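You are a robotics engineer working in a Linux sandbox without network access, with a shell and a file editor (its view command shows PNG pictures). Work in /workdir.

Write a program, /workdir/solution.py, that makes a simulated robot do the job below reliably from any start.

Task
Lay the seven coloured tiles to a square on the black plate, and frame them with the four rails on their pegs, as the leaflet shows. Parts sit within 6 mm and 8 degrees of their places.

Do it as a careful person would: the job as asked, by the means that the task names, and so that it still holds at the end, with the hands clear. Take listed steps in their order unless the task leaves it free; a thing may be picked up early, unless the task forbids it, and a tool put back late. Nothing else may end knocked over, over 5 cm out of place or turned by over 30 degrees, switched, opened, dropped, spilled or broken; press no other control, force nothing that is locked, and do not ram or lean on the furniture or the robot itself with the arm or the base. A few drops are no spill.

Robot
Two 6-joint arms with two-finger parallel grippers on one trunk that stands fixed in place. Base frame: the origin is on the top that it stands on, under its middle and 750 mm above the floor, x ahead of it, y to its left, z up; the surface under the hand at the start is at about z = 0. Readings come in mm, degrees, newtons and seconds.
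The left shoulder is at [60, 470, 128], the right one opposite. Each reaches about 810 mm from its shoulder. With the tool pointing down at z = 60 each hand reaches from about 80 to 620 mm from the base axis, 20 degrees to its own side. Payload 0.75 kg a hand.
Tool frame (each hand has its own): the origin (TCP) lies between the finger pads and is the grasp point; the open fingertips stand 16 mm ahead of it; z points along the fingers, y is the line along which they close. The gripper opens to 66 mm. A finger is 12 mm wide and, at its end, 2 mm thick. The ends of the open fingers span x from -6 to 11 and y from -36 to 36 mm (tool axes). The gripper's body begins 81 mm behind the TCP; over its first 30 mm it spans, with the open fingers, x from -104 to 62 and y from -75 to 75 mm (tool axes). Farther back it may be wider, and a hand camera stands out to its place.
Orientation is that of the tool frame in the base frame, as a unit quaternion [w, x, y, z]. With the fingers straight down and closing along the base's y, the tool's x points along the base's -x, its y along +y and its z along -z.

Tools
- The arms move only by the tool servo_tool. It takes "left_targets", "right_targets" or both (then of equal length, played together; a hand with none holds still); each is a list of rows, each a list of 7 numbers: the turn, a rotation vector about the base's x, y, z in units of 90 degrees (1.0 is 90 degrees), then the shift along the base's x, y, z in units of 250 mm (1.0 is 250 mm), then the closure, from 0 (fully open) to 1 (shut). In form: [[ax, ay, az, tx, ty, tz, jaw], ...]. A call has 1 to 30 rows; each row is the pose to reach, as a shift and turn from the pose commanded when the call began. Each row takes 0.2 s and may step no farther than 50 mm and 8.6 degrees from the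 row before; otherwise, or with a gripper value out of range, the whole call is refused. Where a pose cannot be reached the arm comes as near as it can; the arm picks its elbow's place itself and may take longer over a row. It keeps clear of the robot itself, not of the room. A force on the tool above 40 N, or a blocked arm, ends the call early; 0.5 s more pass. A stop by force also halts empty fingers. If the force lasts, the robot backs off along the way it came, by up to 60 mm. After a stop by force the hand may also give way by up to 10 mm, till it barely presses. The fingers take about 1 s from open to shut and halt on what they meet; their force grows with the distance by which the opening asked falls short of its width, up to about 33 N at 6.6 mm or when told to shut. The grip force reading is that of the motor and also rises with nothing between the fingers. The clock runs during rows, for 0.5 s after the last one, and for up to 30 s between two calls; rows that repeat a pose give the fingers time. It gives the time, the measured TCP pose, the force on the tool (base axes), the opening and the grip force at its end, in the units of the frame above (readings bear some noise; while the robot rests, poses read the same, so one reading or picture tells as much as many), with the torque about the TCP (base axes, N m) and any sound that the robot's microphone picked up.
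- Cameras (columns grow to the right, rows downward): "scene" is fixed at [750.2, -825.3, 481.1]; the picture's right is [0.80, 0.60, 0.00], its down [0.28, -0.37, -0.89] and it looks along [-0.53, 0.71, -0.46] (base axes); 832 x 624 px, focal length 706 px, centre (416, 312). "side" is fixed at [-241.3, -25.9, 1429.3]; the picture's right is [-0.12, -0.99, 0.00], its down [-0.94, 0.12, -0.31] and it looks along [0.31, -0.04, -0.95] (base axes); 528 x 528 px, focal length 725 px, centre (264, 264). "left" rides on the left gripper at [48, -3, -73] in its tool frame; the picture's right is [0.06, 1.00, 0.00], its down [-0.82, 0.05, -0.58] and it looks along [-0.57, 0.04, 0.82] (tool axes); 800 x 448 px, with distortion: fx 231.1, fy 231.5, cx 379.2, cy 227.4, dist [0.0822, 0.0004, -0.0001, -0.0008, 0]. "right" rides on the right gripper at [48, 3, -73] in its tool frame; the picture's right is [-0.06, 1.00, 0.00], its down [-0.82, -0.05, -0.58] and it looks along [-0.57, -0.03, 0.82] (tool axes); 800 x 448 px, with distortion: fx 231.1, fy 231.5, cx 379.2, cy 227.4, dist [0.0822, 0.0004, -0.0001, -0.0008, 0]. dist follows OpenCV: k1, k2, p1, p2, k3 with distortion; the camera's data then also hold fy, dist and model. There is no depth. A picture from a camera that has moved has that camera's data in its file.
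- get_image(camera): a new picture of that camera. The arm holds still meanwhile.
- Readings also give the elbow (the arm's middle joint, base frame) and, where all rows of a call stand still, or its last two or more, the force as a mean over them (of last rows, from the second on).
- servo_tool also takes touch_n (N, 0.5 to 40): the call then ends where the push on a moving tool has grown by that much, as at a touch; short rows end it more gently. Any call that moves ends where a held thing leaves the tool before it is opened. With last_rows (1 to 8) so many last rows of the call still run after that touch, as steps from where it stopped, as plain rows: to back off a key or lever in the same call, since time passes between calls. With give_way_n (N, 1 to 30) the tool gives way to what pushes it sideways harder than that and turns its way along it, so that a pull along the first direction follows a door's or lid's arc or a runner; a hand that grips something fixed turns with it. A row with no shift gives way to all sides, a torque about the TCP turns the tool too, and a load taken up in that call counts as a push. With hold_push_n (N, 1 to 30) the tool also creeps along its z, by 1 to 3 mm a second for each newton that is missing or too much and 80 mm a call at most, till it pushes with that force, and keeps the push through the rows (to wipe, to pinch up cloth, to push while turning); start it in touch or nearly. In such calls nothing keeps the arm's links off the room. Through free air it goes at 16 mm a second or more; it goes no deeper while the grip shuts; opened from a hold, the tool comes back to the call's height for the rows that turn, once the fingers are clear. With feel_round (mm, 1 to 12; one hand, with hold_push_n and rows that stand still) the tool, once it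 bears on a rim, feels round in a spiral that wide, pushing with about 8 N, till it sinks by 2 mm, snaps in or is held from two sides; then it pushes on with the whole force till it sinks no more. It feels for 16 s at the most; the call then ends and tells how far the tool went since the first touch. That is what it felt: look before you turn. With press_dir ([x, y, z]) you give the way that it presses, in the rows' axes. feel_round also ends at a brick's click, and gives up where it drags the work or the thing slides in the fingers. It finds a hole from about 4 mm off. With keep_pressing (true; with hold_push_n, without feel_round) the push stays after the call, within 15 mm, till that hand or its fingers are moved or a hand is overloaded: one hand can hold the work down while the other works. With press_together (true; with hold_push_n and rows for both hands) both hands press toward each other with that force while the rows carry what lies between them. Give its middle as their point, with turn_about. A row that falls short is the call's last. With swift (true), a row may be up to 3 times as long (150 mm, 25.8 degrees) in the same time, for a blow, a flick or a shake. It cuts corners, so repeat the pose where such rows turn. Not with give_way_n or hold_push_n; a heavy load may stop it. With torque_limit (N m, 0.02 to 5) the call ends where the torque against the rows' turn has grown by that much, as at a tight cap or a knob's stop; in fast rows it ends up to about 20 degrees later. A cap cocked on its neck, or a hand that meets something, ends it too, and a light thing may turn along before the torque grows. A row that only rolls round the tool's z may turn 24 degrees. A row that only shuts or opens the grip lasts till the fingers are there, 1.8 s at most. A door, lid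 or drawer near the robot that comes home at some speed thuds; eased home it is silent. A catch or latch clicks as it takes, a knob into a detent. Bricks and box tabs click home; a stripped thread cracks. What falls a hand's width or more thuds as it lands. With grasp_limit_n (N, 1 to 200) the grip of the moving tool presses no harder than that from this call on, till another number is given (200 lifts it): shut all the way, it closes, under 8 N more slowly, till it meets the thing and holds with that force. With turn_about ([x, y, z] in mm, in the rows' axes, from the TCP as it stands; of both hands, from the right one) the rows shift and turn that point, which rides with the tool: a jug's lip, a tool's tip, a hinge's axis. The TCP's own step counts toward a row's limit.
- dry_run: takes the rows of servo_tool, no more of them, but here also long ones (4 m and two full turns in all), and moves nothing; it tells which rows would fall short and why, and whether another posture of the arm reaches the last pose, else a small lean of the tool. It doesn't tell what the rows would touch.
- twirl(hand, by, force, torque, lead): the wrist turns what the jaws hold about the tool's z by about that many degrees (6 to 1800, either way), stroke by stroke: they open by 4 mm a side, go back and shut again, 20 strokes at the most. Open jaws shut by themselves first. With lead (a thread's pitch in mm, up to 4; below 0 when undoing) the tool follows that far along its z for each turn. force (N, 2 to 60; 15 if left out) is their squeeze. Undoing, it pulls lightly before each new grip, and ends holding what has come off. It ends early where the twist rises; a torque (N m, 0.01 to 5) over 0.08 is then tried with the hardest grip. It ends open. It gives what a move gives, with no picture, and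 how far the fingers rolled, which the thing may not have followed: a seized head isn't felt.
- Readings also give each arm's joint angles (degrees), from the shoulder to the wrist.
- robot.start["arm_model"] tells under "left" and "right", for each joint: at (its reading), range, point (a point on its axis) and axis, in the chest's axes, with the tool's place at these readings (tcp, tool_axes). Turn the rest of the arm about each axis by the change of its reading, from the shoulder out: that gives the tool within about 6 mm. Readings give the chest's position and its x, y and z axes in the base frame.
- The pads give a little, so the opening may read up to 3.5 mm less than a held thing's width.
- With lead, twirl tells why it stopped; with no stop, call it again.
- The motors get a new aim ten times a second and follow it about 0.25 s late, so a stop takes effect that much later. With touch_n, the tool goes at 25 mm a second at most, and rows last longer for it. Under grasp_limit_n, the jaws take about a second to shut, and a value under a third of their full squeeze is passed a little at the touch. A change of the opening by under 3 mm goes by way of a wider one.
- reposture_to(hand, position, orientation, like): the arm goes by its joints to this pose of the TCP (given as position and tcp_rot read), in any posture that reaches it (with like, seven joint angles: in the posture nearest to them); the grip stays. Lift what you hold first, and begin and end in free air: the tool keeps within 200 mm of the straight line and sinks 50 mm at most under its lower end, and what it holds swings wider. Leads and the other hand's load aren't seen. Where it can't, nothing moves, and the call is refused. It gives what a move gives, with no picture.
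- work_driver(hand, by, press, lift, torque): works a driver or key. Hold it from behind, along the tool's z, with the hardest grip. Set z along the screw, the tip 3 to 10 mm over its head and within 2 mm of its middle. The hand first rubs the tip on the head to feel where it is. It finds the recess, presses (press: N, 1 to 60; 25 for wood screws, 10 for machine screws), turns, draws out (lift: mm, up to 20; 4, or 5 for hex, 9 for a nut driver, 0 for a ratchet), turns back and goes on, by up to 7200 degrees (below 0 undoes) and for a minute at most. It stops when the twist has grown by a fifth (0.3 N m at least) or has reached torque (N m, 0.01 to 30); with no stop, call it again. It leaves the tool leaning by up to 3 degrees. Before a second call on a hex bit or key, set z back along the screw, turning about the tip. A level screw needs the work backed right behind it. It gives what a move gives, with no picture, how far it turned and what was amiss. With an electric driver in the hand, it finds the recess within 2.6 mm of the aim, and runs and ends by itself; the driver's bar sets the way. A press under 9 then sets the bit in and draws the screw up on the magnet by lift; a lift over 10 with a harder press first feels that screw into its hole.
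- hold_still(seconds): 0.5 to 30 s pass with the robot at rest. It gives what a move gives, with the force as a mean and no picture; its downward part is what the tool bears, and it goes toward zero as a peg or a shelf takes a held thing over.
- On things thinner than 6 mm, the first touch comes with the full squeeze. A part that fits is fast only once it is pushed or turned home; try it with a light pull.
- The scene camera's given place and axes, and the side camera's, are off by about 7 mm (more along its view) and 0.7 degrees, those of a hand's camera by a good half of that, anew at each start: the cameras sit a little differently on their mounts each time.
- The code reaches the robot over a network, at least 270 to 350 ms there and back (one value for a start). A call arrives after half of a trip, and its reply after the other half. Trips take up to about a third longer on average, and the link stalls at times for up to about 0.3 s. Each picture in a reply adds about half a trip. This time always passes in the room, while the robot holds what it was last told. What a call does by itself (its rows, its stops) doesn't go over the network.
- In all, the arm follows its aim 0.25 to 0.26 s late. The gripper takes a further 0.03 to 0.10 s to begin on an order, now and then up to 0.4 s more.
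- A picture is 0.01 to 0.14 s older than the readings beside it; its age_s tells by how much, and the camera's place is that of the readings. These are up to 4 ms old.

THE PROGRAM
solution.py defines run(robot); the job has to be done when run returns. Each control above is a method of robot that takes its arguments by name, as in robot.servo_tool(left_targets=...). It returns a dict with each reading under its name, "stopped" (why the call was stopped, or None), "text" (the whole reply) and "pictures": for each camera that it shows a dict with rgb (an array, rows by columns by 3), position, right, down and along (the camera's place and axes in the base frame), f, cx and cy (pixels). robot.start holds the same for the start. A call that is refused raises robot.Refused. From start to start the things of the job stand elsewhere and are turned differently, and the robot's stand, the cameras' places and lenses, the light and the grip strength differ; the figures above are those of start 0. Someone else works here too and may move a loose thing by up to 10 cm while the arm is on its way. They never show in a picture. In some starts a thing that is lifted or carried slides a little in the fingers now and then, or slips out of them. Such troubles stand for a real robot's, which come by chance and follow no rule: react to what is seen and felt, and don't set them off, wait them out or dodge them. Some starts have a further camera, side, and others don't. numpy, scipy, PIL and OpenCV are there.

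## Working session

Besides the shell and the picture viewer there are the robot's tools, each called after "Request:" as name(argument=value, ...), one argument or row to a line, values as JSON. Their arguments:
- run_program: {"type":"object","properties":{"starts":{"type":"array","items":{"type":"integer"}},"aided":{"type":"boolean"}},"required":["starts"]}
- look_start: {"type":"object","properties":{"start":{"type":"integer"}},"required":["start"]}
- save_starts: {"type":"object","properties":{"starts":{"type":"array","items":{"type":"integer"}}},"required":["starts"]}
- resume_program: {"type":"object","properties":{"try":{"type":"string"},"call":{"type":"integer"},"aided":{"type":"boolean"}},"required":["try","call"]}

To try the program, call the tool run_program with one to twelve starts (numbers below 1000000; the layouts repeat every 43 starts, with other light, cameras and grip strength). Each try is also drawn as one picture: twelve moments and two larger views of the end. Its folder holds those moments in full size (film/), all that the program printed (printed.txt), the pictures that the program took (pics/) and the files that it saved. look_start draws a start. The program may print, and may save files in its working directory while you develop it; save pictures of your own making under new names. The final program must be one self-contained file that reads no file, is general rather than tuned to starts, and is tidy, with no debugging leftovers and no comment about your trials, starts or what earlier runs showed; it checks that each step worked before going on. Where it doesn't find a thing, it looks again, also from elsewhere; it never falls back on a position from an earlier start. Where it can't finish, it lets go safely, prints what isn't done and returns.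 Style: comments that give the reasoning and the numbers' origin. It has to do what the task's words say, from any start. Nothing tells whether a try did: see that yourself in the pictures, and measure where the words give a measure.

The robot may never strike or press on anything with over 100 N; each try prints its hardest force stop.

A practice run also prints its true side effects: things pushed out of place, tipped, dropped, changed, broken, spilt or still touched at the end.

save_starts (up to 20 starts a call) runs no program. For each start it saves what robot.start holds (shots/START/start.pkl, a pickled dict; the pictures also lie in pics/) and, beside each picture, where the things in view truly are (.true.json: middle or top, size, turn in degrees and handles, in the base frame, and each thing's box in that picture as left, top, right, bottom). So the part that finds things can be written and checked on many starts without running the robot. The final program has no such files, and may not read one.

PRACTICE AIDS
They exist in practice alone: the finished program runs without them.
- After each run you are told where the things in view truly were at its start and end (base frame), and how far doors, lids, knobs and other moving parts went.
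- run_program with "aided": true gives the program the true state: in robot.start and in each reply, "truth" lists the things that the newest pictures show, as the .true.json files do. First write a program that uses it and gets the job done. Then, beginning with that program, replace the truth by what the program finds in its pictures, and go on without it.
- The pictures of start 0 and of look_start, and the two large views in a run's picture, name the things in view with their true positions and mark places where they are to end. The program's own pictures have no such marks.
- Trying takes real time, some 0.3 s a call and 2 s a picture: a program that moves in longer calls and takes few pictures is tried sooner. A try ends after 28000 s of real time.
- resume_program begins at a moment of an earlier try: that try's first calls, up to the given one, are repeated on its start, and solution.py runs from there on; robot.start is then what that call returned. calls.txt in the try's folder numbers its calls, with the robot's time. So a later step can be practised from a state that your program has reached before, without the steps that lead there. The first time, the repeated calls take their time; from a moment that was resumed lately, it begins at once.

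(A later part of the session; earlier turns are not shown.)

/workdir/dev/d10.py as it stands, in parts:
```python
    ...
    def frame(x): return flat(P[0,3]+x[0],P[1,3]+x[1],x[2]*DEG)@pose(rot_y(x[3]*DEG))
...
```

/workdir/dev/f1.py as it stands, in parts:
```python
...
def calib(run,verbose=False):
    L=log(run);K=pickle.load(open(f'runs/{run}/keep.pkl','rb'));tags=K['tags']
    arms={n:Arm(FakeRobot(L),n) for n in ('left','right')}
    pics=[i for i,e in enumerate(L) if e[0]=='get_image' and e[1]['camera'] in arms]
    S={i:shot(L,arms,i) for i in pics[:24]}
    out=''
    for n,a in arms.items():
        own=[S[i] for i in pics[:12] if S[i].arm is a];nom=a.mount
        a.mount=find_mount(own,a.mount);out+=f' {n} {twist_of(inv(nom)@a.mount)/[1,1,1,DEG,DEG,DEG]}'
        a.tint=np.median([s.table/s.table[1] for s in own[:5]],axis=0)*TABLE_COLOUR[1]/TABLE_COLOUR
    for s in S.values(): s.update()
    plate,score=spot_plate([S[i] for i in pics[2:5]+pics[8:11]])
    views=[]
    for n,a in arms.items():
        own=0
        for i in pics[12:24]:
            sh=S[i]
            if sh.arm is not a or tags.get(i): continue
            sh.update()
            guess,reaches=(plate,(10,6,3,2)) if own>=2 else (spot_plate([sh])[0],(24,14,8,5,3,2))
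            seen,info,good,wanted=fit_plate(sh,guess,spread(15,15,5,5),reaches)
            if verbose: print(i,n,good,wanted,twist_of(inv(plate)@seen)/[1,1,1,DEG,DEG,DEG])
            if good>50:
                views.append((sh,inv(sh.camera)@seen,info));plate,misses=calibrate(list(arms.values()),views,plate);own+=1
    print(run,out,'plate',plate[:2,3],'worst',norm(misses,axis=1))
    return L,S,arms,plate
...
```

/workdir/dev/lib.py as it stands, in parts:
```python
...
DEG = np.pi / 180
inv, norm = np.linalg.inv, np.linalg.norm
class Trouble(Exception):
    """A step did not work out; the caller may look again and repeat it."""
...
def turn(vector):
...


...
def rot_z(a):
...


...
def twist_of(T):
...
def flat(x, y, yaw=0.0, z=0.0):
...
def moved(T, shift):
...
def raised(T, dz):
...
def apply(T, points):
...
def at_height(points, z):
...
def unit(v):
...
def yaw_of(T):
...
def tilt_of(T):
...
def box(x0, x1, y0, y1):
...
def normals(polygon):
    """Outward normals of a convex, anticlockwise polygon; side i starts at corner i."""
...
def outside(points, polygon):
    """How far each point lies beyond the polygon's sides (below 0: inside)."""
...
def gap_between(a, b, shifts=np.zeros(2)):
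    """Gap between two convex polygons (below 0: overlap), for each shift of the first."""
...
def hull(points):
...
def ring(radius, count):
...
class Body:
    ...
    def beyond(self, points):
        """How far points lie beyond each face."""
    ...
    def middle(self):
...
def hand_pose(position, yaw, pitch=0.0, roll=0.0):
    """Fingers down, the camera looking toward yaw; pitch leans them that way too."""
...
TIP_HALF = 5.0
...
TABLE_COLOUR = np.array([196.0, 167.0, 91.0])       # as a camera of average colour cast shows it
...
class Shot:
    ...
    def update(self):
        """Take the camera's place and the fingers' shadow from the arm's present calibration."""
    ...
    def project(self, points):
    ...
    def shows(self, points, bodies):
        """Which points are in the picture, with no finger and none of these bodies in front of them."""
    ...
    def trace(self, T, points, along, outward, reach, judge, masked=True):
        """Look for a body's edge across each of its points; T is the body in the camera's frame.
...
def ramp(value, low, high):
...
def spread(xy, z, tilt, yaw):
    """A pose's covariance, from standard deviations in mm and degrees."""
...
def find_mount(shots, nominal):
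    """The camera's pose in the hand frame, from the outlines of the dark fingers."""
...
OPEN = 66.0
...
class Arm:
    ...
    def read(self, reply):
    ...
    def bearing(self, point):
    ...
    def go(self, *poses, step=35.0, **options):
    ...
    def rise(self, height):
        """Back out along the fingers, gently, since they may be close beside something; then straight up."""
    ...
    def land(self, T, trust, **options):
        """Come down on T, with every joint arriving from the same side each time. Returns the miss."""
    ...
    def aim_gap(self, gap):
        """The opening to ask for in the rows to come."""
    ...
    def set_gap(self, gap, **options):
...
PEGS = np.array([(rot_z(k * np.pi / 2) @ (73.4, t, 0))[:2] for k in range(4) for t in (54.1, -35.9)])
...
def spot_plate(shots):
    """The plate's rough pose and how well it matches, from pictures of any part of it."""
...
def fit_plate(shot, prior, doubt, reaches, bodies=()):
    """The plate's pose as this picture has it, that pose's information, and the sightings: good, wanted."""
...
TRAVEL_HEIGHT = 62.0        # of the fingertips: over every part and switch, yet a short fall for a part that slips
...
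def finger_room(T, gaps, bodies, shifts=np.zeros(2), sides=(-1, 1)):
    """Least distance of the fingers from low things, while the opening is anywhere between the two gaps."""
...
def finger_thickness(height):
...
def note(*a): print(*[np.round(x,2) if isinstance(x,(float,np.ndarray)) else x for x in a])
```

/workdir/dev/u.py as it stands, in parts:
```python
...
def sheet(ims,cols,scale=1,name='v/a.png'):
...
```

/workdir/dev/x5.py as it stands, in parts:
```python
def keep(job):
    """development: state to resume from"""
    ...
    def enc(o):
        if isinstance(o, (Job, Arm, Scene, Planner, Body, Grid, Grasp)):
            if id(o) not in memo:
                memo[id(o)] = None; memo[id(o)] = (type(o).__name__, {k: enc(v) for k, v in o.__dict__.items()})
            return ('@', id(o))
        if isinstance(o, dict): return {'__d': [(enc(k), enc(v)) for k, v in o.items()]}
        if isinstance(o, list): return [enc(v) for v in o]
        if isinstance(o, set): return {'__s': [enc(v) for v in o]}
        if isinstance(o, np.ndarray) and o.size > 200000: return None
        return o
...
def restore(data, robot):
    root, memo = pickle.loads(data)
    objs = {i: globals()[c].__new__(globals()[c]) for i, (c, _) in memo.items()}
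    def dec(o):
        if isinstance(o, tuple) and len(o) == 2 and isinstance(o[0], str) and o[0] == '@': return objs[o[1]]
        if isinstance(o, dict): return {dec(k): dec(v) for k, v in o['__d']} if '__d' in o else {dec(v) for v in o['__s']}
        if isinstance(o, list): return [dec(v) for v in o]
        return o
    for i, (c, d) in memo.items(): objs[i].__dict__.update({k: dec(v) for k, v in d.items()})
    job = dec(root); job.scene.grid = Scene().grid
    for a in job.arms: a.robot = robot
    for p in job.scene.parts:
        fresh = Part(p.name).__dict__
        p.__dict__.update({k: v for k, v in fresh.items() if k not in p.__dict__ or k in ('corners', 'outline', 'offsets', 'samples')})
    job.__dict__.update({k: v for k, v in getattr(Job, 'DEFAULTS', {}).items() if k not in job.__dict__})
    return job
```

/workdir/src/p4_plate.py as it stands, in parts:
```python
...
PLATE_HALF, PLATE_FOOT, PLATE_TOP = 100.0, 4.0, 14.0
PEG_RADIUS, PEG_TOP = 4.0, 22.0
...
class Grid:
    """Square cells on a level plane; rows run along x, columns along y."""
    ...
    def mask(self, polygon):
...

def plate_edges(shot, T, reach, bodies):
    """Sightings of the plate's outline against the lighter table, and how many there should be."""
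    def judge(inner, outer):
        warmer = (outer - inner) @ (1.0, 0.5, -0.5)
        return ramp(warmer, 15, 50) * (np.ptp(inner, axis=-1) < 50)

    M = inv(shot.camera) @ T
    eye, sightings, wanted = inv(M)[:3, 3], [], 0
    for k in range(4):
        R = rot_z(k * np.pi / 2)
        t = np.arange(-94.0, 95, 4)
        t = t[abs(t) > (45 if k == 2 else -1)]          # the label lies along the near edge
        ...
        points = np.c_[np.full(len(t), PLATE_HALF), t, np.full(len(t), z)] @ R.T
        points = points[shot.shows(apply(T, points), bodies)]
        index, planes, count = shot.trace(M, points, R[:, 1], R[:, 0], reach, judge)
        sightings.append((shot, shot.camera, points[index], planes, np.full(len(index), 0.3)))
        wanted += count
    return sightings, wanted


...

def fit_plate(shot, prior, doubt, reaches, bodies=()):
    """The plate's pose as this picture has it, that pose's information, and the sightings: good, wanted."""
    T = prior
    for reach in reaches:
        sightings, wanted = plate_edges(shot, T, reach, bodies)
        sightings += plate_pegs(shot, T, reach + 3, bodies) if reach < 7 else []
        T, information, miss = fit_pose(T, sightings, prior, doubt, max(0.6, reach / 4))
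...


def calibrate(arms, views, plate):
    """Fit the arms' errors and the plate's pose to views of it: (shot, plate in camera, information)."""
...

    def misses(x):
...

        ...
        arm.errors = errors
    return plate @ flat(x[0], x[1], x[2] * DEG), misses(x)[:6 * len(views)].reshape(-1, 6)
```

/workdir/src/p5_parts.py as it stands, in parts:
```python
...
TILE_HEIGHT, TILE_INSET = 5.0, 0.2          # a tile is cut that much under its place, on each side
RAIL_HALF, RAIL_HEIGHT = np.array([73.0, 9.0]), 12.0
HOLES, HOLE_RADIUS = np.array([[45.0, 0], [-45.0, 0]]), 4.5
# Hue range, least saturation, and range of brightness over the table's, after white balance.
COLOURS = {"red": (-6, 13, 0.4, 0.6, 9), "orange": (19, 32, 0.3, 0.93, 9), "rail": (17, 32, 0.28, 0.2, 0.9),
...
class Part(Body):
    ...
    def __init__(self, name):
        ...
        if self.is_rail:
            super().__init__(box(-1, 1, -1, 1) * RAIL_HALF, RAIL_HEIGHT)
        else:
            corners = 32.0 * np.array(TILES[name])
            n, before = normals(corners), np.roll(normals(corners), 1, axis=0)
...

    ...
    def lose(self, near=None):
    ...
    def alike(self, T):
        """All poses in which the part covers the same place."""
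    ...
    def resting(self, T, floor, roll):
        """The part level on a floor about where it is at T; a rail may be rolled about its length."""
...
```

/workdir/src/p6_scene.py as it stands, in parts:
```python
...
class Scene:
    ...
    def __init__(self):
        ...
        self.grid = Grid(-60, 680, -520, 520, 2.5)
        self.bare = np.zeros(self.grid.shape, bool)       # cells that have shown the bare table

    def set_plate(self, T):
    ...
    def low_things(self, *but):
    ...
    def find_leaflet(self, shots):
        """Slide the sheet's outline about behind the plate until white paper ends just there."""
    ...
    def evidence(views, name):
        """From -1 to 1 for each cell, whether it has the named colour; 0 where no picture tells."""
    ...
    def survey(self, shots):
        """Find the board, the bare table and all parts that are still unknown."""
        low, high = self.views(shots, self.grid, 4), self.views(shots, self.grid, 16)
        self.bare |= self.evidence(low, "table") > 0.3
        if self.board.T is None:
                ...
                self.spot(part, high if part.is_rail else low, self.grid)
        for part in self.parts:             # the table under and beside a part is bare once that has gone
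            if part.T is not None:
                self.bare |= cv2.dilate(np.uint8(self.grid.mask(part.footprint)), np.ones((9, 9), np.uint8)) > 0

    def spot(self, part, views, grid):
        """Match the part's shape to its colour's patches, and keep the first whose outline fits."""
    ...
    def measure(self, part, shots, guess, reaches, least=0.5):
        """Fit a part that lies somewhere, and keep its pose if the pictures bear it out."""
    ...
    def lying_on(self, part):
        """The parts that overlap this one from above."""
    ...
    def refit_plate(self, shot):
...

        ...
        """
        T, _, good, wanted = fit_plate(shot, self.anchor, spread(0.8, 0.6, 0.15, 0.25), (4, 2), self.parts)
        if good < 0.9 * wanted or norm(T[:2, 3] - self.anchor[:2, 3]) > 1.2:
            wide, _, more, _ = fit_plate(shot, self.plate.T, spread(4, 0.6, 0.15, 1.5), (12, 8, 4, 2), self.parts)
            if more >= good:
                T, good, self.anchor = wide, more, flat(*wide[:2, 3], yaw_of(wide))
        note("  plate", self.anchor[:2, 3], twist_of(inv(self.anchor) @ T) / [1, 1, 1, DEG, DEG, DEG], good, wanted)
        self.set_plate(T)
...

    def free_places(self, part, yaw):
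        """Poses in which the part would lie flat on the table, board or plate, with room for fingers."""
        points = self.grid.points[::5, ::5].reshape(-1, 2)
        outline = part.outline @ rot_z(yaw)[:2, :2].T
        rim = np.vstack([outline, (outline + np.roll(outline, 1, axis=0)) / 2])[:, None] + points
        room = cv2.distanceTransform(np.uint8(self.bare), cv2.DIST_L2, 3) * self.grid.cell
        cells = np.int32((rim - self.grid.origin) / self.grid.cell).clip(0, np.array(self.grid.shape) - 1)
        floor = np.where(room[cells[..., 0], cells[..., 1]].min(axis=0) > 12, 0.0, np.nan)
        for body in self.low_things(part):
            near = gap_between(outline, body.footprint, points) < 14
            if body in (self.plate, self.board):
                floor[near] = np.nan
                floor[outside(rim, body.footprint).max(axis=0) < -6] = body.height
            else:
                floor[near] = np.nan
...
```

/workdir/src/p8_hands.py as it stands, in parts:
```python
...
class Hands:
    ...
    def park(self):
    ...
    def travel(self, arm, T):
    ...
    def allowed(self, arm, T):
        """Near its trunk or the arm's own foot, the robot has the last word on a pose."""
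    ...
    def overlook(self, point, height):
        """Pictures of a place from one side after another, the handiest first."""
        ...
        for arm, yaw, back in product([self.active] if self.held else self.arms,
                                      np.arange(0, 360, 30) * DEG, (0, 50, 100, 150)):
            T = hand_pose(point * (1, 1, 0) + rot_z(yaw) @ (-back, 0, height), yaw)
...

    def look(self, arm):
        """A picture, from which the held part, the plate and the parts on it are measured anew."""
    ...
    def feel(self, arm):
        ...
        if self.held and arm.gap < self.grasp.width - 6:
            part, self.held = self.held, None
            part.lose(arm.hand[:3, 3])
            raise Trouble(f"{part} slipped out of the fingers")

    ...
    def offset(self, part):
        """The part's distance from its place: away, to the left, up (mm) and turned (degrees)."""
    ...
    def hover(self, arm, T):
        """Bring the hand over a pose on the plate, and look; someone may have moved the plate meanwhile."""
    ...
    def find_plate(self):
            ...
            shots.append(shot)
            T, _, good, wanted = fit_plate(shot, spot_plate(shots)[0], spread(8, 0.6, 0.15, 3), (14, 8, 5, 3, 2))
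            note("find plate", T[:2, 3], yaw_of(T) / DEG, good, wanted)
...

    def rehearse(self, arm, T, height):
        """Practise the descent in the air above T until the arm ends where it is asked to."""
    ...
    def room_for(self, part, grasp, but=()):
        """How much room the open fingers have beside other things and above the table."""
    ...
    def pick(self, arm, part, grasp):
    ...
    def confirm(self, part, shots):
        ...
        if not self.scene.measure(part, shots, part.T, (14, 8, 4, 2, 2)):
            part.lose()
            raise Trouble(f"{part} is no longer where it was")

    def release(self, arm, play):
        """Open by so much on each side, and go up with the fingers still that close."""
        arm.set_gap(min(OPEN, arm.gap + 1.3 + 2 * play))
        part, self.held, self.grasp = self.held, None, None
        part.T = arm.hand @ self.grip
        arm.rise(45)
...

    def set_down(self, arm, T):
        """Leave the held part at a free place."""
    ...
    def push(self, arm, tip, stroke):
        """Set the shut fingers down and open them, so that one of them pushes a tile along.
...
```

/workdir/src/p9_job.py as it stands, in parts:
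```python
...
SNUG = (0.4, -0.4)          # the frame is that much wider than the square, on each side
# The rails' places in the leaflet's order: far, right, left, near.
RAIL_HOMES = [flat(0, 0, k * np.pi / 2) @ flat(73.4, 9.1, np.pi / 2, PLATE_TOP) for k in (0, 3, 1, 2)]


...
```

```bash
cd /workdir && cat > dev/f2.py <<'EOF'
from f1 import *
L,S,arms,plate=calib('012_start18')
ims=[]
for i in (34,36,44,49,53,59):
    sh=S[i];sh.update()
    seen,info,good,wanted=fit_plate(sh,spot_plate([sh])[0],spread(15,15,5,5),(24,14,8,5,3,2))
    im=sh.rgb.copy()
    for z in (4,14):
        uv=sh.project(apply(seen,at_height(box(-100,100,-100,100),z)));cv2.polylines(im,[np.int32(uv*16)],True,(255,0,0),1,cv2.LINE_AA,4)
    for p in sh.project(apply(seen,at_height(PEGS,21.8))): cv2.circle(im,tuple(np.int32(p)),6,(0,255,0),1)
    ims.append(im[:360,130:630])
sheet(ims,3)
EOF
python3 dev/f2.py
```

```text
012_start18  left [-3.59  2.91 -0.89  0.38  0.13 -0.06] right [ 1.56 -1.43  6.63 -0.34 -0.07  0.19] plate [321.94  29.17] worst [ 0.99 15.84  1.98  2.24 16.51  2.13 15.22  6.43 12.99  5.12 17.04  7.16]
```

View /workdir/v/a.png

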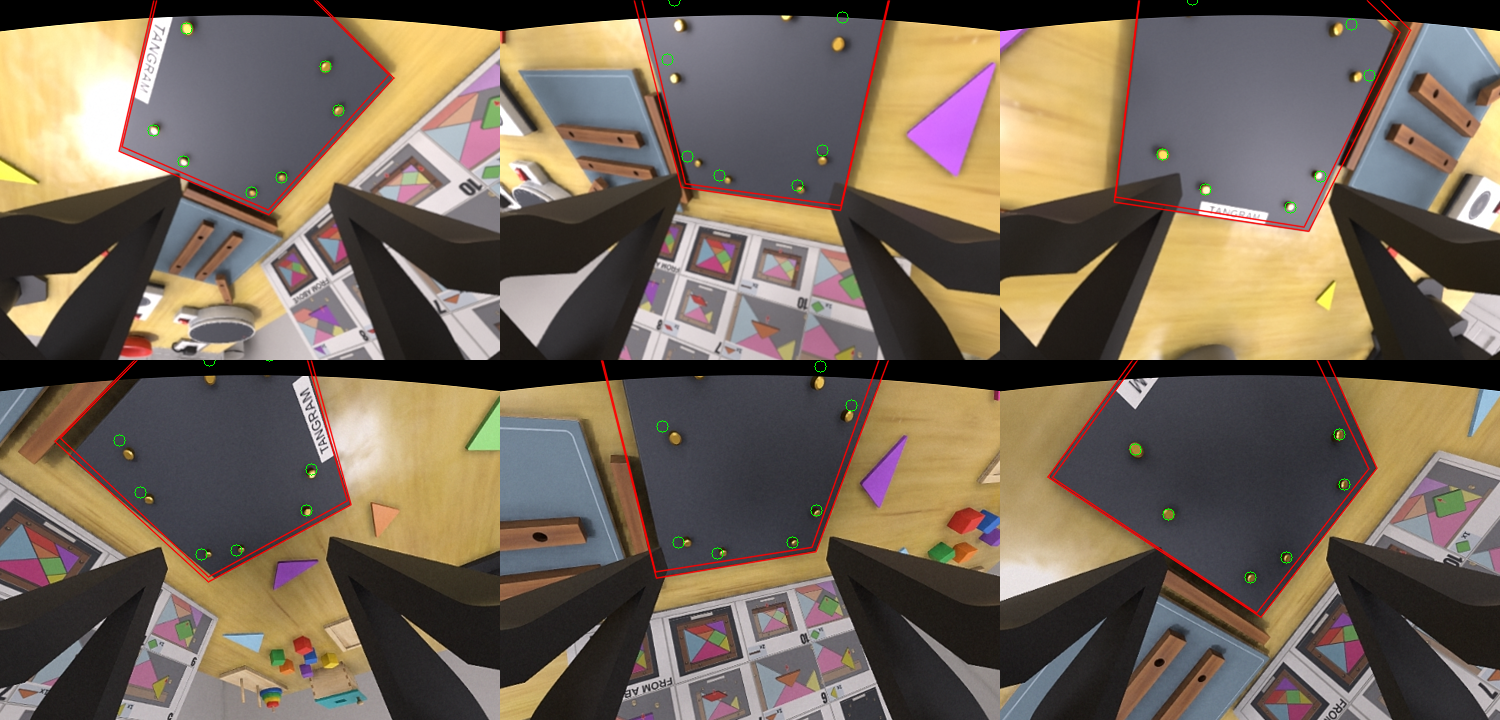

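```bash
cd /workdir && python3 - <<'EOF'
import re
def sub(f,a,b,n=1):
    s=open(f).read(); assert s.count(a)>=1,(f,a); open(f,'w').write(s.replace(a,b) if n==0 else s.replace(a,b,n))
f='src/p4_plate.py'
sub(f,'''def plate_edges(shot, T, reach, bodies):''','''def plate_edges(shot, T, reach, bodies, sides):''')
sub(f,'''    eye, sightings, wanted = inv(M)[:3, 3], [], 0
    for k in range(4):''','''    eye, sightings, wanted = inv(M)[:3, 3], [], 0
    beside = [body.footprint for body in bodies if body.T is not None and body.middle[2] < PLATE_TOP]
    for k in sides:''')
sub(f,'''        points = points[shot.shows(apply(T, points), bodies)]
        index, planes, count = shot.trace(M, points, R[:, 1]''','''        points = points[shot.shows(apply(T, points), bodies)]
        for footprint in beside:        # the shade between the plate and a thing beside it is as dark as the plate
            points = points[outside(apply(T, points), footprint) > 15]
        index, planes, count = shot.trace(M, points, R[:, 1]''')
sub(f,'''def fit_plate(shot, prior, doubt, reaches, bodies=()):
    """The plate's pose as this picture has it, that pose's information, and the sightings: good, wanted."""
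    T = prior
    for reach in reaches:
        sightings, wanted = plate_edges(shot, T, reach, bodies)
''','''def fit_plate(shot, prior, doubt, reaches, bodies=(), doubted=None):
    """The plate's pose as this picture has it, that pose's information, and the sightings: good, wanted."""
    T = prior
    for reach in reaches:
        sightings, wanted = plate_edges(shot, T, reach, bodies, [k for k in range(4) if k != doubted or reach < 3])
''')
sub(f,'''def calibrate(arms, views, plate):''','''def firmness(fit):
    """How well a fit of the plate is borne out; a peg counts as much as 13 points of an edge."""
    return np.trace(fit[1][:2, :2])


def catch_plate(shot, prior, doubt, reaches):
    """A fit from a rough guess. A shadow may pass for one of the edges, so each is left out in turn."""
    return max((fit_plate(shot, prior, doubt, reaches, doubted=k) for k in (None, 0, 1, 2, 3)), key=firmness)


def calibrate(arms, views, plate):''')
sub(f,"misses(x)[:6 * len(views)].reshape(-1, 6)","norm(misses(x)[:6 * len(views)].reshape(-1, 6), axis=1)")
f='src/p6_scene.py'
sub(f,'''        T, _, good, wanted = fit_plate(shot, self.anchor, spread(0.8, 0.6, 0.15, 0.25), (4, 2), self.parts)
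        if good < 0.9 * wanted or norm(T[:2, 3] - self.anchor[:2, 3]) > 1.2:
            wide, _, more, _ = fit_plate(shot, self.plate.T, spread(4, 0.6, 0.15, 1.5), (12, 8, 4, 2), self.parts)
            if more >= good:
                T, good, self.anchor = wide, more, flat(*wide[:2, 3], yaw_of(wide))
''','''        T, _, good, wanted = near = fit_plate(shot, self.anchor, spread(0.8, 0.6, 0.15, 0.25), (4, 2), self.parts)
        if good < 0.9 * wanted or norm(T[:2, 3] - self.anchor[:2, 3]) > 1.2:
            wide = fit_plate(shot, self.anchor, spread(4, 0.6, 0.15, 1.5), (12, 8, 4, 2), self.parts)
            if firmness(wide) > firmness(near):
                T, _, good, wanted = wide
                self.anchor = flat(*T[:2, 3], yaw_of(T))
''')
sub(f,'''        for part in self.parts:             # the table under and beside a part is bare once that has gone
            if part.T is not None:
                self.bare |= cv2.dilate(np.uint8(self.grid.mask(part.footprint)), np.ones((9, 9), np.uint8)) > 0
''','''        for body in self.low_things():
            self.known |= cv2.dilate(np.uint8(self.grid.mask(body.footprint)), np.ones((11, 11), np.uint8)) > 0
''')
sub(f,'''        self.bare = np.zeros(self.grid.shape, bool)       # cells that have shown the bare table''','''        self.known = np.zeros(self.grid.shape, bool)      # cells that show the bare table or one of these things''')
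sub(f,'''self.bare |= self.evidence(low, "table") > 0.3''','''self.known |= self.evidence(low, "table") > 0.2''')
s=open(f).read();i=s.index('    def free_places')
s=s[:i]+'''    def free_places(self, part, yaw):
        """Poses in which the part would lie flat on the table or the board, with room for fingers."""
        points = self.grid.points[::5, ::5].reshape(-1, 2)
        outline = part.outline @ rot_z(yaw)[:2, :2].T
        rim = np.vstack([outline, (outline + np.roll(outline, 1, axis=0)) / 2])[:, None] + points
        room = cv2.distanceTransform(cv2.medianBlur(np.uint8(self.known), 5), cv2.DIST_L2, 3) * self.grid.cell
        cells = np.int32((rim - self.grid.origin) / self.grid.cell).clip(0, np.array(self.grid.shape) - 1)
        floor = np.where(room[cells[..., 0], cells[..., 1]].min(axis=0) > 20, 0.0, np.nan)
        for body in self.low_things(part):
            inside = (outside(rim, body.footprint).max(axis=0) < -6) & (body is self.board)
            floor[(gap_between(outline, body.footprint, points) < 14) & ~inside] = np.nan
            floor[inside] += body.height
        return [flat(x, y, yaw, z) for (x, y), z in zip(points, floor) if z >= 0]
'''
open(f,'w').write(s)
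f='src/p5_parts.py'
sub(f,'''# Hue range, least''','''# The rails' places in the leaflet's order: far, right, left, near.
RAIL_HOMES = [flat(0, 0, k * np.pi / 2) @ flat(73.4, 9.1, np.pi / 2, PLATE_TOP) for k in (0, 3, 1, 2)]
# Hue range, least''')
sub(f,'''RAIL_HALF, RAIL_HEIGHT)
''','''RAIL_HALF, RAIL_HEIGHT)
            self.home = RAIL_HOMES[0]
''')
f='src/p8_hands.py'
sub(f,'''(0, 50, 100, 150)):''','''(15, 60, 105, 150)):''')
sub(f,'''            T, _, good, wanted = fit_plate(shot, spot_plate(shots)[0]''','''            T, _, good, wanted = catch_plate(shot, spot_plate(shots)[0]''')
sub(f,'''            part, self.held = self.held, None
            part.lose(arm.hand[:3, 3])''','''            part, self.held, self.grasp = self.held, None, None
            part.lose(arm.hand[:3, 3])''')
sub(f,'''            part.lose()
            raise Trouble(f"{part} is no longer''','''            part.lose()
            self.grasp = None
            raise Trouble(f"{part} is no longer''')
EOF
rm src/p9_job.py
cat > src/p9_eyes.py <<'EOF'


# ------------------------------------------------------- looking and finding

def view_pose(target, yaw, pitch, roll, distance):
    """A hand pose that has the target in the clear part of the picture, above the fingers."""
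    T = hand_pose((0, 0, 0), yaw, pitch, roll)
    return moved(T, target - apply(T, (45.0, 0, -94) + distance * np.array([-0.17, 0, 0.985])))


class Eyes(Hands):
    """Getting to know the table at the start, finding parts again, and checking those that are laid."""

    def get_to_know(self):
        """Look over the table with both hands, and calibrate them on their fingers and the plate."""
        scene, shots = self.scene, []
        for arm in self.arms:
            self.active = arm
            self.park()
        for arm in self.arms:
            own = self.sweep(arm)
            self.travel(arm, hand_pose((200, 260 * arm.side, 160), -90 * DEG * arm.side, -20 * DEG))
            arm.set_gap(16)
            arm.mount = find_mount(own + [arm.look()], arm.mount)
            arm.tint = np.median([shot.table / shot.table[1] for shot in own], axis=0) * TABLE_COLOUR[1] / TABLE_COLOUR
            arm.aim_gap(OPEN)
            shots += own
        for shot in shots:
            shot.update()
        plate, _ = spot_plate([shot for shot in shots if abs(shot.hand[1, 3]) < 300])
        views = []
        for arm in self.arms[::-1]:
            plate = self.calibrate_arm(arm, plate, views)
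        shots += [shot for shot, _, _ in views]
        for shot in shots:
            shot.update()
        scene.anchor = plate
        scene.set_plate(plate)
        scene.find_leaflet(shots)
        scene.survey(shots)
        keep(self)

    def sweep(self, arm):
        """Pictures of this arm's half of the table, from well above all that stands on it."""
        shots = []
        arm.aim_gap(OPEN)
        for y, pitch in ((480, 0), (360, 0), (240, 0), (120, 0), (100, 24)):
            self.travel(arm, hand_pose((290, y * arm.side, 205 - 1.2 * pitch), -90 * DEG * arm.side, pitch * DEG))
            shots.append(arm.look())
        return shots

    def calibrate_arm(self, arm, plate, views):
        """Add this arm's views of the plate, from many sides, and refit its errors after each."""
        toward = unit((plate[:3, 3] - arm.shoulder) * (1, 1, 0))
        before, misses = len(views), np.zeros(1)
        for yaw, pitch, roll, distance in ((0, 15, 0, 290), (55, 10, 20, 260), (100, -10, 25, 230), (25, 10, 0, 190),
                                           (-55, 10, -20, 260), (-100, -10, -25, 230)):
            T = view_pose(plate[:3, 3], arm.bearing(plate[:3, 3]) + yaw * DEG, pitch * DEG, roll * DEG, distance)
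            places = (moved(T, -k * toward) for k in range(0, 200, 5))
            # The leaflet, not yet measured, stands behind the plate: the hand stays short of the plate's middle.
            T = next((T for T in places if self.planner.cost(arm, raised(T, -20)) < 7
                      and T[0, 3] < plate[0, 3] + 10), None)
            if T is None:
                continue
            self.travel(arm, T)
            shot = arm.look()
            rough = len(views) < before + 2
            guess, reaches = (spot_plate([shot])[0], (24, 14, 8, 5, 3, 2)) if rough else (plate, (10, 6, 3, 2))
            seen, information, good, _ = catch_plate(shot, guess, spread(15, 15, 5, 5), reaches)
            note(arm.name, yaw, "n", good, twist_of(inv(plate) @ seen) / [1, 1, 1, DEG, DEG, DEG])
            if good > 50:
                views.append((shot, inv(shot.camera) @ seen, information))
                plate, misses = calibrate(self.arms, views, plate)
        while misses.max() > 4 and len(views) > before:         # sound views miss by about 1
            del views[misses.argmax()]
            plate, misses = calibrate(self.arms, views, plate) if views else (plate, np.zeros(1))
        note("calibrated", arm.name, misses, arm.errors / np.r_[[DEG] * 6, [1] * 6, [DEG] * 3])
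        if len(views) < before + 4:
            raise Trouble(f"the {arm.name} camera's views of the plate do not agree")
        return plate

    def search(self, part):
        """Look for a missing part round its last place, then over the whole table, then spot by spot."""
        scene = self.scene
        if part.last is not None:
            shots = list(islice(self.overlook(part.last, 130), 3))
            if shots:
                scene.spot(part, scene.views(shots, scene.grid, 16 if part.is_rail else 8), scene.grid)
        if part.T is None:
            scene.survey([shot for arm in self.arms for shot in self.sweep(arm)])
        for y, x in product(range(-390, 391, 130), (110, 240, 370, 500)):
            shots = [] if part.T is not None else list(islice(self.overlook(np.array([x, y, 0.0]), 120), 2))
            if shots:
                scene.survey(shots)
        if part.T is None:
            raise Trouble(f"{part} is nowhere to be seen")
        part.laid = self.in_place(part)

    def in_place(self, part):
        """Whether a rail sits on its pegs, or a tile lies flat on the plate and can be slid home from there."""
        T = inv(self.scene.plate.T) @ part.T
        if part.is_rail:
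            part.home = min(RAIL_HOMES, key=lambda home: norm(home[:2, 3] - T[:2, 3]))
        x, y, z, yaw = self.offset(part)
        near, turned = (3, 3) if part.is_rail else (17, 14)
        return bool(np.hypot(x, y) < near and abs(yaw) < turned and abs(z) < 2 and tilt_of(T) < 2.5 * DEG)

    def inspect(self):
        """Measure the laid parts from two sides or more, which also shows if one rides on another."""
        scene, shots = self.scene, []
        unsure = laid = [part for part in scene.parts if part.laid]
        for shot in self.overlook(scene.anchor[:3, 3], 105):
            if not self.plate_seen:
                self.find_plate()
                shots = []
                continue
            # Pictures from different postures agree best if each is referred to the plate that it shows.
            shot.camera = scene.anchor @ inv(scene.plate.T) @ shot.camera
            scene.set_plate(scene.anchor)
            shots.append(shot)
            if len(shots) > 1:
                unsure = [part for part in unsure if not scene.measure(part, shots, part.T, (9, 6, 4, 2, 2), 0.6)]
                if not unsure:
                    break
        for part in laid:
            note("  inspected", part.name, self.offset(part), tilt_of(part.T) / DEG, part in unsure)
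            part.laid = self.in_place(part)
            if part in unsure:
                part.lose()
        if not all(part.laid for part in laid):
            raise Trouble(" and ".join(str(part) for part in laid if not part.laid) + " left the proper place")
EOF
cat > src/pa_fetch.py <<'EOF'


# ------------------------------------------------------------ fetching parts

def cheapest(ways):
    """The ways that are possible at all, in the order of their cost, which each has in first place."""
    return sorted((way for way in ways if way[0] < np.inf), key=lambda way: way[0])


class Fetcher(Eyes):
    """Getting a part into a hand that can lay it, by way of a free place if need be."""

    def ways_to_take(self, part, but=()):
        """(cost, arm, grasp) for taking the part where it lies, if the things in but were gone."""
        ways = []
        for grasp in self.grasps[part]:
            costs = cheapest((self.planner.cost(arm, part.T @ grasp.approach), arm) for arm in self.arms)
            tight = 24 * ramp(self.room_for(part, grasp, but), 2.5, -3.5) ** 2 if costs else 0
            ways += [(cost + grasp.cost + tight, arm, grasp) for cost, arm in costs]
        return cheapest(ways)

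    def direct_ways(self, part, ways, goal):
        """(cost, arm, grasp, end) for those ways that also reach the goal; goal and end are in the plate frame."""
        return cheapest((cost + self.planner.cost(arm, self.scene.plate.T @ end @ grasp.hand), arm, grasp, end)
                        for cost, arm, grasp in ways if grasp.fine for end in part.alike(goal))

    def effort(self, part, but=()):
        return min((way[0] for way in self.ways_to_take(part, but)), default=np.inf)

    def in_the_way(self, part):
        """A loose part that has to go first: it lies on this one, on the plate, or where the fingers must go."""
        scene = self.scene
        loose = [other for other in scene.parts if other is not part and other.T is not None and not other.laid]
        for other in loose:
            if other in scene.lying_on(part):
                return self.in_the_way(other) or other
        effort = self.effort(part)
        for other in loose:
            if not scene.lying_on(other):
                if other.middle[2] > PLATE_TOP and gap_between(other.footprint, scene.plate.footprint) < -12:
                    return other
                if effort > 4 and gap_between(other.footprint, part.footprint) < 20 \
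                        and self.effort(other) + 2 < effort > self.effort(part, [other]) + 4:
                    return other
        return None

    def fetch(self, part, goal):
        """Take the part so that it can be laid at the goal. Returns the arm, and which like pose suits it."""
        for detours in range(6):
            other = self.in_the_way(part)
            if other:
                self.relocate(other)
                continue
            ways = self.ways_to_take(part)
            for cost, arm, grasp, end in self.direct_ways(part, ways, goal)[:12]:
                if cost < ways[0][0] + 6 + 3 * detours and self.allowed(arm, part.T @ grasp.approach) \
                        and self.allowed(arm, self.scene.plate.T @ end @ grasp.hand):
                    note("fetch", part.name, arm.name, float(cost), float(grasp.cost))
                    self.pick(arm, part, grasp)
                    return arm, end
            self.relocate(part)
        raise Trouble(f"no hand can bring {part} to its place")

    def relocate(self, part):
        """Move the part to a free place, from which one of the hands can bring it home."""
        way = next((way for way in self.ways_to_take(part)[:40] if self.allowed(way[1], part.T @ way[2].approach)), None)
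        if way is None:
            raise Trouble(f"no hand can take {part}")
        _, arm, grasp = way
        T = self.free_place(arm, part, grasp.hand)
        note("relocate", part.name, arm.name, float(way[0]), float(grasp.cost), "to", T[:3, 3], yaw_of(T) / DEG)
        self.pick(arm, part, grasp)
        self.set_down(arm, T)

    def free_place(self, arm, part, hand):
        """Where this arm best leaves the part; hand is the hand's pose in the part's frame."""
        cost, home = self.planner.cost, self.scene.plate.T @ part.home
        takers = []
        for taker in self.arms:
            takers += cheapest((cost(taker, end @ grasp.hand) + grasp.cost, taker, grasp)
                               for grasp in self.grasps[part] if grasp.fine and grasp.cost < 4.5
                               for end in part.alike(home))[:4]

        def stretch(arm, T):
            return 4 * ramp(abs(norm(T[:2, 3] - arm.shoulder[:2]) - 380), 90, 220)

        def remoteness(T):
            return 4 * ramp(norm(T[:2, 3]), 170, 100) + norm(T[:2, 3] - home[:2, 3]) / 200

        places = [T for yaw in np.arange(0, 360, 30) * DEG for T in self.scene.free_places(part, yaw)]
        places.sort(key=lambda T: remoteness(T) + stretch(arm, T)
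                    + min((last + stretch(taker, T) for last, taker, _ in takers), default=0))
        # A rail that was taken on its side is leaned past its tipping point (34 degrees), and then falls flat.
        rolls = (50 * DEG, -50 * DEG) if tilt_of(hand) > 60 * DEG else (0,)
        rated = cheapest((remoteness(T) + min([20] + [last + cost(taker, T @ grasp.hand) for last, taker, grasp in takers])
                          + cost(arm, rest @ hand), rest) for T in places[:400]
                         for rest in (part.resting(T, T[2, 3], roll) for roll in rolls))
        for _, T in rated[:20]:
            if self.allowed(arm, T @ hand):
                return T
        raise Trouble(f"there is no free place for {part}")
EOF
cat > src/pb_job.py <<'EOF'


# ------------------------------------------------------------------- the job

SNUG = (1.0, -1.0)      # pushed into the first two rails' corner, the square lies that far (away, left) off centre
# Until the last tile is in, each waits this far from its place, so that the next one
# finds a gap of 2 mm or more on every side. The pegs leave 5.4 mm for that.
WAITING = {"pink": (1.0, 3.2), "blue": SNUG, "yellow": (-0.4, 2.6), "orange": (-1.8, -0.2),
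           "red": (-4.0, 0.2), "purple": (-3.6, 3.6), "green": (-1.2, 1.2)}
FRAME_HALF = 64.4       # to the rails' inner faces
FAULTS = (Trouble, np.linalg.LinAlgError)


class Job(Fetcher):

    def hand_for(self, T):
        """The hand's pose that has the held part at T of the plate frame, as it now sits in the fingers."""
        hand = self.scene.plate.T @ T @ inv(self.grip)
        if self.planner.cost(self.active, hand) == np.inf:
            raise Trouble(f"{self.held} has slid too far in the fingers")
        return hand

    def lay_rail(self, rail):
        arm, end = self.fetch(rail, rail.home)
        entry = PEG_TOP - PLATE_TOP + 0.5
        self.hover(arm, self.hand_for(end))
        # The pegs' bevels catch an error of a millimetre. Feeling round would drag the loose plate
        # along, so a miss is tried anew: as measured at first, then a little to each side.
        for shift in np.vstack([np.zeros((3, 2)), ring(0.9, 4), ring(1.5, 5)]):
            arm.land(self.hand_for(raised(end, entry + 13)), 1.0)
            self.look(arm)
            seat = self.hand_for(moved(end, (*shift, 0)))
            self.rehearse(arm, raised(seat, entry), 8)
            miss = arm.land(raised(seat, entry), 0.0)
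            note("  entry", shift, miss, arm.force)
            if norm(miss[:2]) > 1.3:
                continue
            # Only a rail that has begun to sink is pressed further: on a peg's head it would swing in the fingers.
            for height, reached in ((3.0, 6.0), (-2.0, 2.0)):
                arm.go(raised(seat, height), step=2.0, trust=0.0)
                note("  seat", height, arm.hand[:3, 3] - seat[:3, 3], arm.force)
                if arm.hand[2, 3] - seat[2, 3] > reached:
                    break
            else:
                self.look(arm)
                note("  seated", self.offset(rail), tilt_of(inv(self.scene.plate.T) @ rail.T) / DEG)
                if self.in_place(rail):
                    self.release(arm, 2.5)
                    rail.T, rail.laid = self.scene.plate.T @ end, True
                    return
        raise Trouble("a rail does not go onto its pegs")

    def mount_rail(self, home):
        """Lay the handiest loose rail at this place, unless one is there."""
        rails = self.scene.rails
        if any(rail.laid and np.allclose(rail.home, home) for rail in rails):
            return
        loose = [rail for rail in rails if not rail.laid]
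        for rail in loose:
            rail.home = home

        def effort(rail):
            direct = self.direct_ways(rail, self.ways_to_take(rail), home)
            return min([self.effort(rail) + 8] + [way[0] for way in direct]) + 20 * len(self.scene.lying_on(rail))

        self.lay_rail(min(loose, key=effort))
        self.inspect()
        keep(self)

    def staging(self, part, goal):
        """The pose nearest to the goal at which there is room to let go of the held tile; both in the plate frame."""
        scene, width = self.scene, self.grasp.width
        others = scene.low_things(part, scene.plate, scene.board)
        goal = scene.plate.T @ goal
        shifts = Grid(-14, 14.1, -14, 14.1, 0.25).points
        outline = hull(apply(goal, part.corners))
        room = np.min([gap_between(outline, body.footprint, shifts) for body in others], axis=0)
        tips = apply(inv(self.grip), at_height(box(-TIP_HALF, TIP_HALF, -width / 2, width / 2), 0))[:, 2].min()
        ways = []
        # Lower is gentler; from 6 mm up the fingertips stay above the tiles round about.
        for height in (max(1.2, 1.5 - tips), max(1.2, 6.0 - tips)):
            fingers = finger_room(raised(goal, height) @ inv(self.grip), (width, width + 1.5), others, shifts) + 1.0
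            cost = 0.05 * norm(shifts, axis=-1) + 0.05 * height + 60 * ramp(np.minimum(room, fingers), 2.5, -7.5) ** 2
            i = np.unravel_index(cost.argmin(), cost.shape)
            ways.append((cost[i], moved(goal, (*shifts[i], height))))
            note("  staging", float(height), shifts[i], "room", float(room[i]), float(fingers[i]), float(cost[i]))
        return inv(scene.plate.T) @ cheapest(ways)[0][1]

    def lay_tile(self, part):
        scene = self.scene
        # Pink is pushed at a slant, so it starts as far to the left as it has to stay off the rail.
        shift = (-6.5, 10.5) if part.name == "pink" else WAITING[part.name]
        arm, end = self.fetch(part, moved(part.home, (*shift, 0)))
        others = scene.low_things(part, scene.plate, scene.board)
        self.hover(arm, self.hand_for(end))
        for _ in range(6):
            arm.land(raised(self.hand_for(self.staging(part, end)), 16), 1.0)
            self.look(arm)
            T = self.hand_for(self.staging(part, end))
            self.rehearse(arm, T, 12)
            miss = arm.land(T, 0.0)
            self.look(arm)
            room = min(gap_between(part.footprint, body.footprint) for body in others)
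            note("  land", miss, "room", float(room), self.offset(part), "force", arm.force)
            if norm(miss[:2]) < 2.5 and miss[2] < 1.8 and room > 0.6 and tilt_of(part.T) < 4 * DEG:
                width = self.grasp.width
                self.release(arm, np.clip(finger_room(arm.hand, (width, width), others) - 1, 1, 3))
                part.T, part.laid = part.resting(part.T, PLATE_TOP, 0), True
                return self.inspect()
        raise Trouble(f"{part} does not come down clear of its neighbours")

    def pushes(self, goals, tolerance):
        """(part, goal, side) for each push that would bring a tile nearer to its goal, the longest first."""
        found = []
        for part, shift in goals.items():
            goal = min(part.alike(self.scene.plate.T @ moved(part.home, (*shift, 0))),
                       key=lambda G: abs(yaw_of(inv(G) @ part.T)))
            for i, n in enumerate(part.normals[:-2]):
                ends = at_height(part.outline[[i, (i + 1) % len(part.outline)]], 0)
                out = apply(inv(goal) @ part.T, 0.85 * ends + 0.15 * ends[::-1]) @ n - part.offsets[i]
                if out.max() > tolerance and out.mean() > 0.3 * tolerance:
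                    found.append((-out.max(), part, goal, i))
        return [way[1:] for way in cheapest(found)]

    def nudge(self, part, goal, i, beyond):
        """Push side i of the tile to where it belongs, and that much beyond. False if no finger fits in."""
        scene = self.scene
        n, height = part.normals[i], 1.8
        along = np.cross((0, 0, 1), n)
        ends = at_height(part.outline[[i, (i + 1) % len(part.outline)]], 0) @ along
        direction = -(goal[:3, :3] @ n)[:2]
        others = scene.low_things(part, scene.plate, scene.board)
        ways = []
        for slide, flip in product(np.arange(-30, 31, 1.5), (0, np.pi)):
            if ends[0] + 7 < slide < ends[1] - 7:
                point = n * part.offsets[i] + slide * along
                out = apply(inv(goal) @ part.T, point) @ n - part.offsets[i]
                back = out + 3.0 + finger_thickness(TILE_HEIGHT - height)
                tip = goal @ hand_pose(point + back * n + (0, 0, height), np.arctan2(along[1], along[0]) + flip)
                gap, front = 2 * (out + 3.0 + beyond), int(np.sign(tip[:2, 1] @ direction))
                # The pushing finger may meet other tiles at the very end of its way, and move them too.
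                room = min(finger_room(tip, (0, gap + 2), others, sides=(-front,)),
                           finger_room(tip, (0, gap - 2 * beyond - 3), others, sides=(front,)))
                ways += [(self.planner.cost(arm, tip) + abs(slide) / 4 + ramp(room, 3, 1) + (arm is not self.active)
                          + abs(yaw_of(inv(tip) @ arm.hand)) / 4, arm, tip) for arm in self.arms if room > 1.2]
        if not cheapest(ways):
            return False

        def stroke(hand):
            T = inv(goal) @ hand
            return 2 * (T[:3, 3] @ n - part.offsets[i] - finger_thickness(TILE_HEIGHT - max(T[2, 3], 0)) + beyond)

        _, arm, tip = cheapest(ways)[0]
        note("nudge", part.name, i, arm.name, float(cheapest(ways)[0][0]), float(beyond), "from", self.offset(part))
        self.push(arm, tip, stroke)
        part.T = moved(part.T, (*(direction * max((inv(goal) @ part.T)[:3, 3] @ n, 0)), 0))
        return True

    def tidy(self, goals, tolerance, rounds):
        """Slide laid tiles to their goals. The large ones end against the rails, so they are pushed firmly."""
        done = []
        for _ in range(rounds):
            for part, goal, i in self.pushes(goals, tolerance):
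                firm = goals[part] == SNUG and part.name in ("pink", "blue")
                again = done.count((part, i))
                if again < 3 - firm and self.nudge(part, goal, i, 2.0 if firm else 0.2 + 0.6 * again):
                    done.append((part, i))
                    self.inspect()
                    break
            else:
                break

    def overhang(self):
        """How far the tiles reach into the places of the left and the near rail."""
        corners = np.vstack([apply(inv(self.scene.plate.T) @ part.T, part.corners) for part in self.scene.tiles.values()])
        return max(corners[:, 1].max(), -corners[:, 0].min()) - FRAME_HALF

    def build(self):
        """The leaflet's steps in order; what is done already is passed over."""
        scene, goals = self.scene, {}
        for part in scene.parts:
            if part.T is None:
                self.search(part)
        for home in RAIL_HOMES[:2]:
            self.mount_rail(home)
        for name, part in scene.tiles.items():
            if not part.laid:
                self.tidy(goals, 1.3, 6)
                keep(self)
                self.lay_tile(part)
                keep(self)
            goals[part] = WAITING[name]
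            if name == "blue":
                goals[scene.tiles["pink"]] = SNUG
        if not all(rail.laid for rail in scene.rails):
            self.tidy(dict.fromkeys(goals, SNUG), 0.9, 14)
            note("overhang", float(self.overhang()))
            keep(self)
            if self.overhang() > 0.3:
                raise Trouble("the tiles do not close up enough for the last rails")
        for home in RAIL_HOMES[2:]:
            self.mount_rail(home)

    def not_done(self):
        """The parts that are not within the task's 6 mm and 8 degrees."""
        return [part for part in self.scene.parts
                if not part.laid or norm(self.offset(part)[:3]) > 6 or abs(self.offset(part)[3]) > 8]

    def recover(self):
        """Get the hand up and empty after a step that went wrong; its grasp is less liked from now on."""
        arm = self.active
        if self.grasp:
            self.grasp.cost += 1.5
        if arm:
            arm.rise(max(TRAVEL_HEIGHT - arm.hand[2, 3], 12))
            if self.held:
                self.look(arm)
                self.set_down(arm, self.free_place(arm, self.held, inv(self.grip)))
            arm.set_gap(OPEN)
        self.grasp = None

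    def let_go(self):
        """The last resort: lower what is held until it touches, and leave it there."""
        arm = self.active
        if self.held:
            arm.go(raised(arm.hand, -arm.hand[2, 3]), step=10, touch_n=10)
            self.release(arm, 5)

    def work(self, refused):
        """Go on after each trouble from where things then stand, until one and the same keeps coming back."""
        troubles = []
        while len(troubles) < 30 and max(map(troubles.count, troubles), default=0) < 6:
            try:
                if troubles:
                    self.recover()
                if self.scene.anchor is None:
                    self.get_to_know()
                if any(part.laid for part in self.scene.parts):
                    self.inspect()
                self.build()
                break
            except (*FAULTS, refused) as trouble:
                print(f"Looking again, since {trouble}.")
                note("TROUBLE", trouble)
                troubles.append(str(trouble))
        for step in (self.recover, self.let_go, self.park):
            try:
                step()
            except (*FAULTS, refused) as trouble:
                print(f"While getting clear: {trouble}.")


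def run(robot):
    job = Job(robot)
    job.work(robot.Refused)
    missing = job.not_done()
    print("Not in place: " + ", ".join(map(str, missing)) + "." if missing else "The square is laid and framed.")
EOF
sed -i 's/isinstance(o, (Job, Arm, Scene, Planner, Body, Grid, Grasp))/isinstance(o, (Job, Arm, Scene, Planner, Body, Grid, Grasp))/; s/    job = dec(root); job.scene.grid = Scene().grid/    job = dec(root); job.scene.grid = Scene().grid; job.grasps = {p: grasps_of(p) for p in job.scene.parts}/; s/{k: enc(v) for k, v in o.__dict__.items()}/{k: enc(v) for k, v in o.__dict__.items() if k != "grasps"}/' dev/x5.py
./build.sh dev/x5.py && sed -i 's/seen,info,good,wanted=fit_plate(sh,guess/seen,info,good,wanted=catch_plate(sh,guess/; s/norm(misses,axis=1)/misses/' dev/f1.py && time python3 dev/f1.py | sed 's/left.*plate//'
```

```text
012_start9   [275.57  21.77] worst [0.98 1.37 1.42 0.83 0.99 1.33 0.95 0.87 1.01 0.78 0.53 1.5 ]
012_start16   [320.63  74.79] worst [0.36 0.55 0.87 0.76 0.67 0.93 0.47 0.88 0.82 0.7  0.9  1.4 ]
012_start36   [330.09  75.91] worst [0.93 0.67 0.5  0.85 0.59 0.42 0.51 0.99 0.58 0.59 0.99 0.48]
012_start45   [331.61  27.63] worst [0.53 0.72 0.61 1.   0.63 0.95 0.46 0.96 0.63 0.8  0.96 1.07]
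012_start29   [325.24  72.48] worst [0.9  0.83 0.69 1.   0.51 0.41 0.7  1.22 0.49 0.62 0.68 1.37]
012_start14   [335.06  31.57] worst [0.95 0.81 0.61 1.1  1.07 0.84 0.58 0.74 0.82 0.39 1.1  0.68]
012_start23   [323.68  28.34] worst [0.98 1.2  0.86 1.22 1.13 1.02 0.7  0.83 0.6  0.79 0.72 1.38]
012_start6   [329.31  76.33] worst [0.81 0.8  0.67 1.04 0.56 0.68 0.59 0.86 0.58 0.58 1.   0.53]
012_start24   [329.85  71.86] worst [0.59 0.51 0.65 0.59 0.76 0.43 0.55 0.78 0.94 0.75 0.68 1.68]
012_start13   [278.47 -76.05] worst [1.06 1.03 0.73 1.03 0.93 0.49 0.58 1.28 0.69 0.85 1.1  1.19]
012_start42   [329.35  77.06] worst [0.68 0.61 0.77 0.91 0.72 0.78 1.28 0.8  0.96 0.62 0.87 1.69]
012_start18   [328.11  30.53] worst [0.81 0.95 0.99 0.85 1.1  0.97 0.59 1.   0.89 0.61 0.93 0.67]
real	0m41.810s
user	0m41.823s
sys	0m2.648s
```

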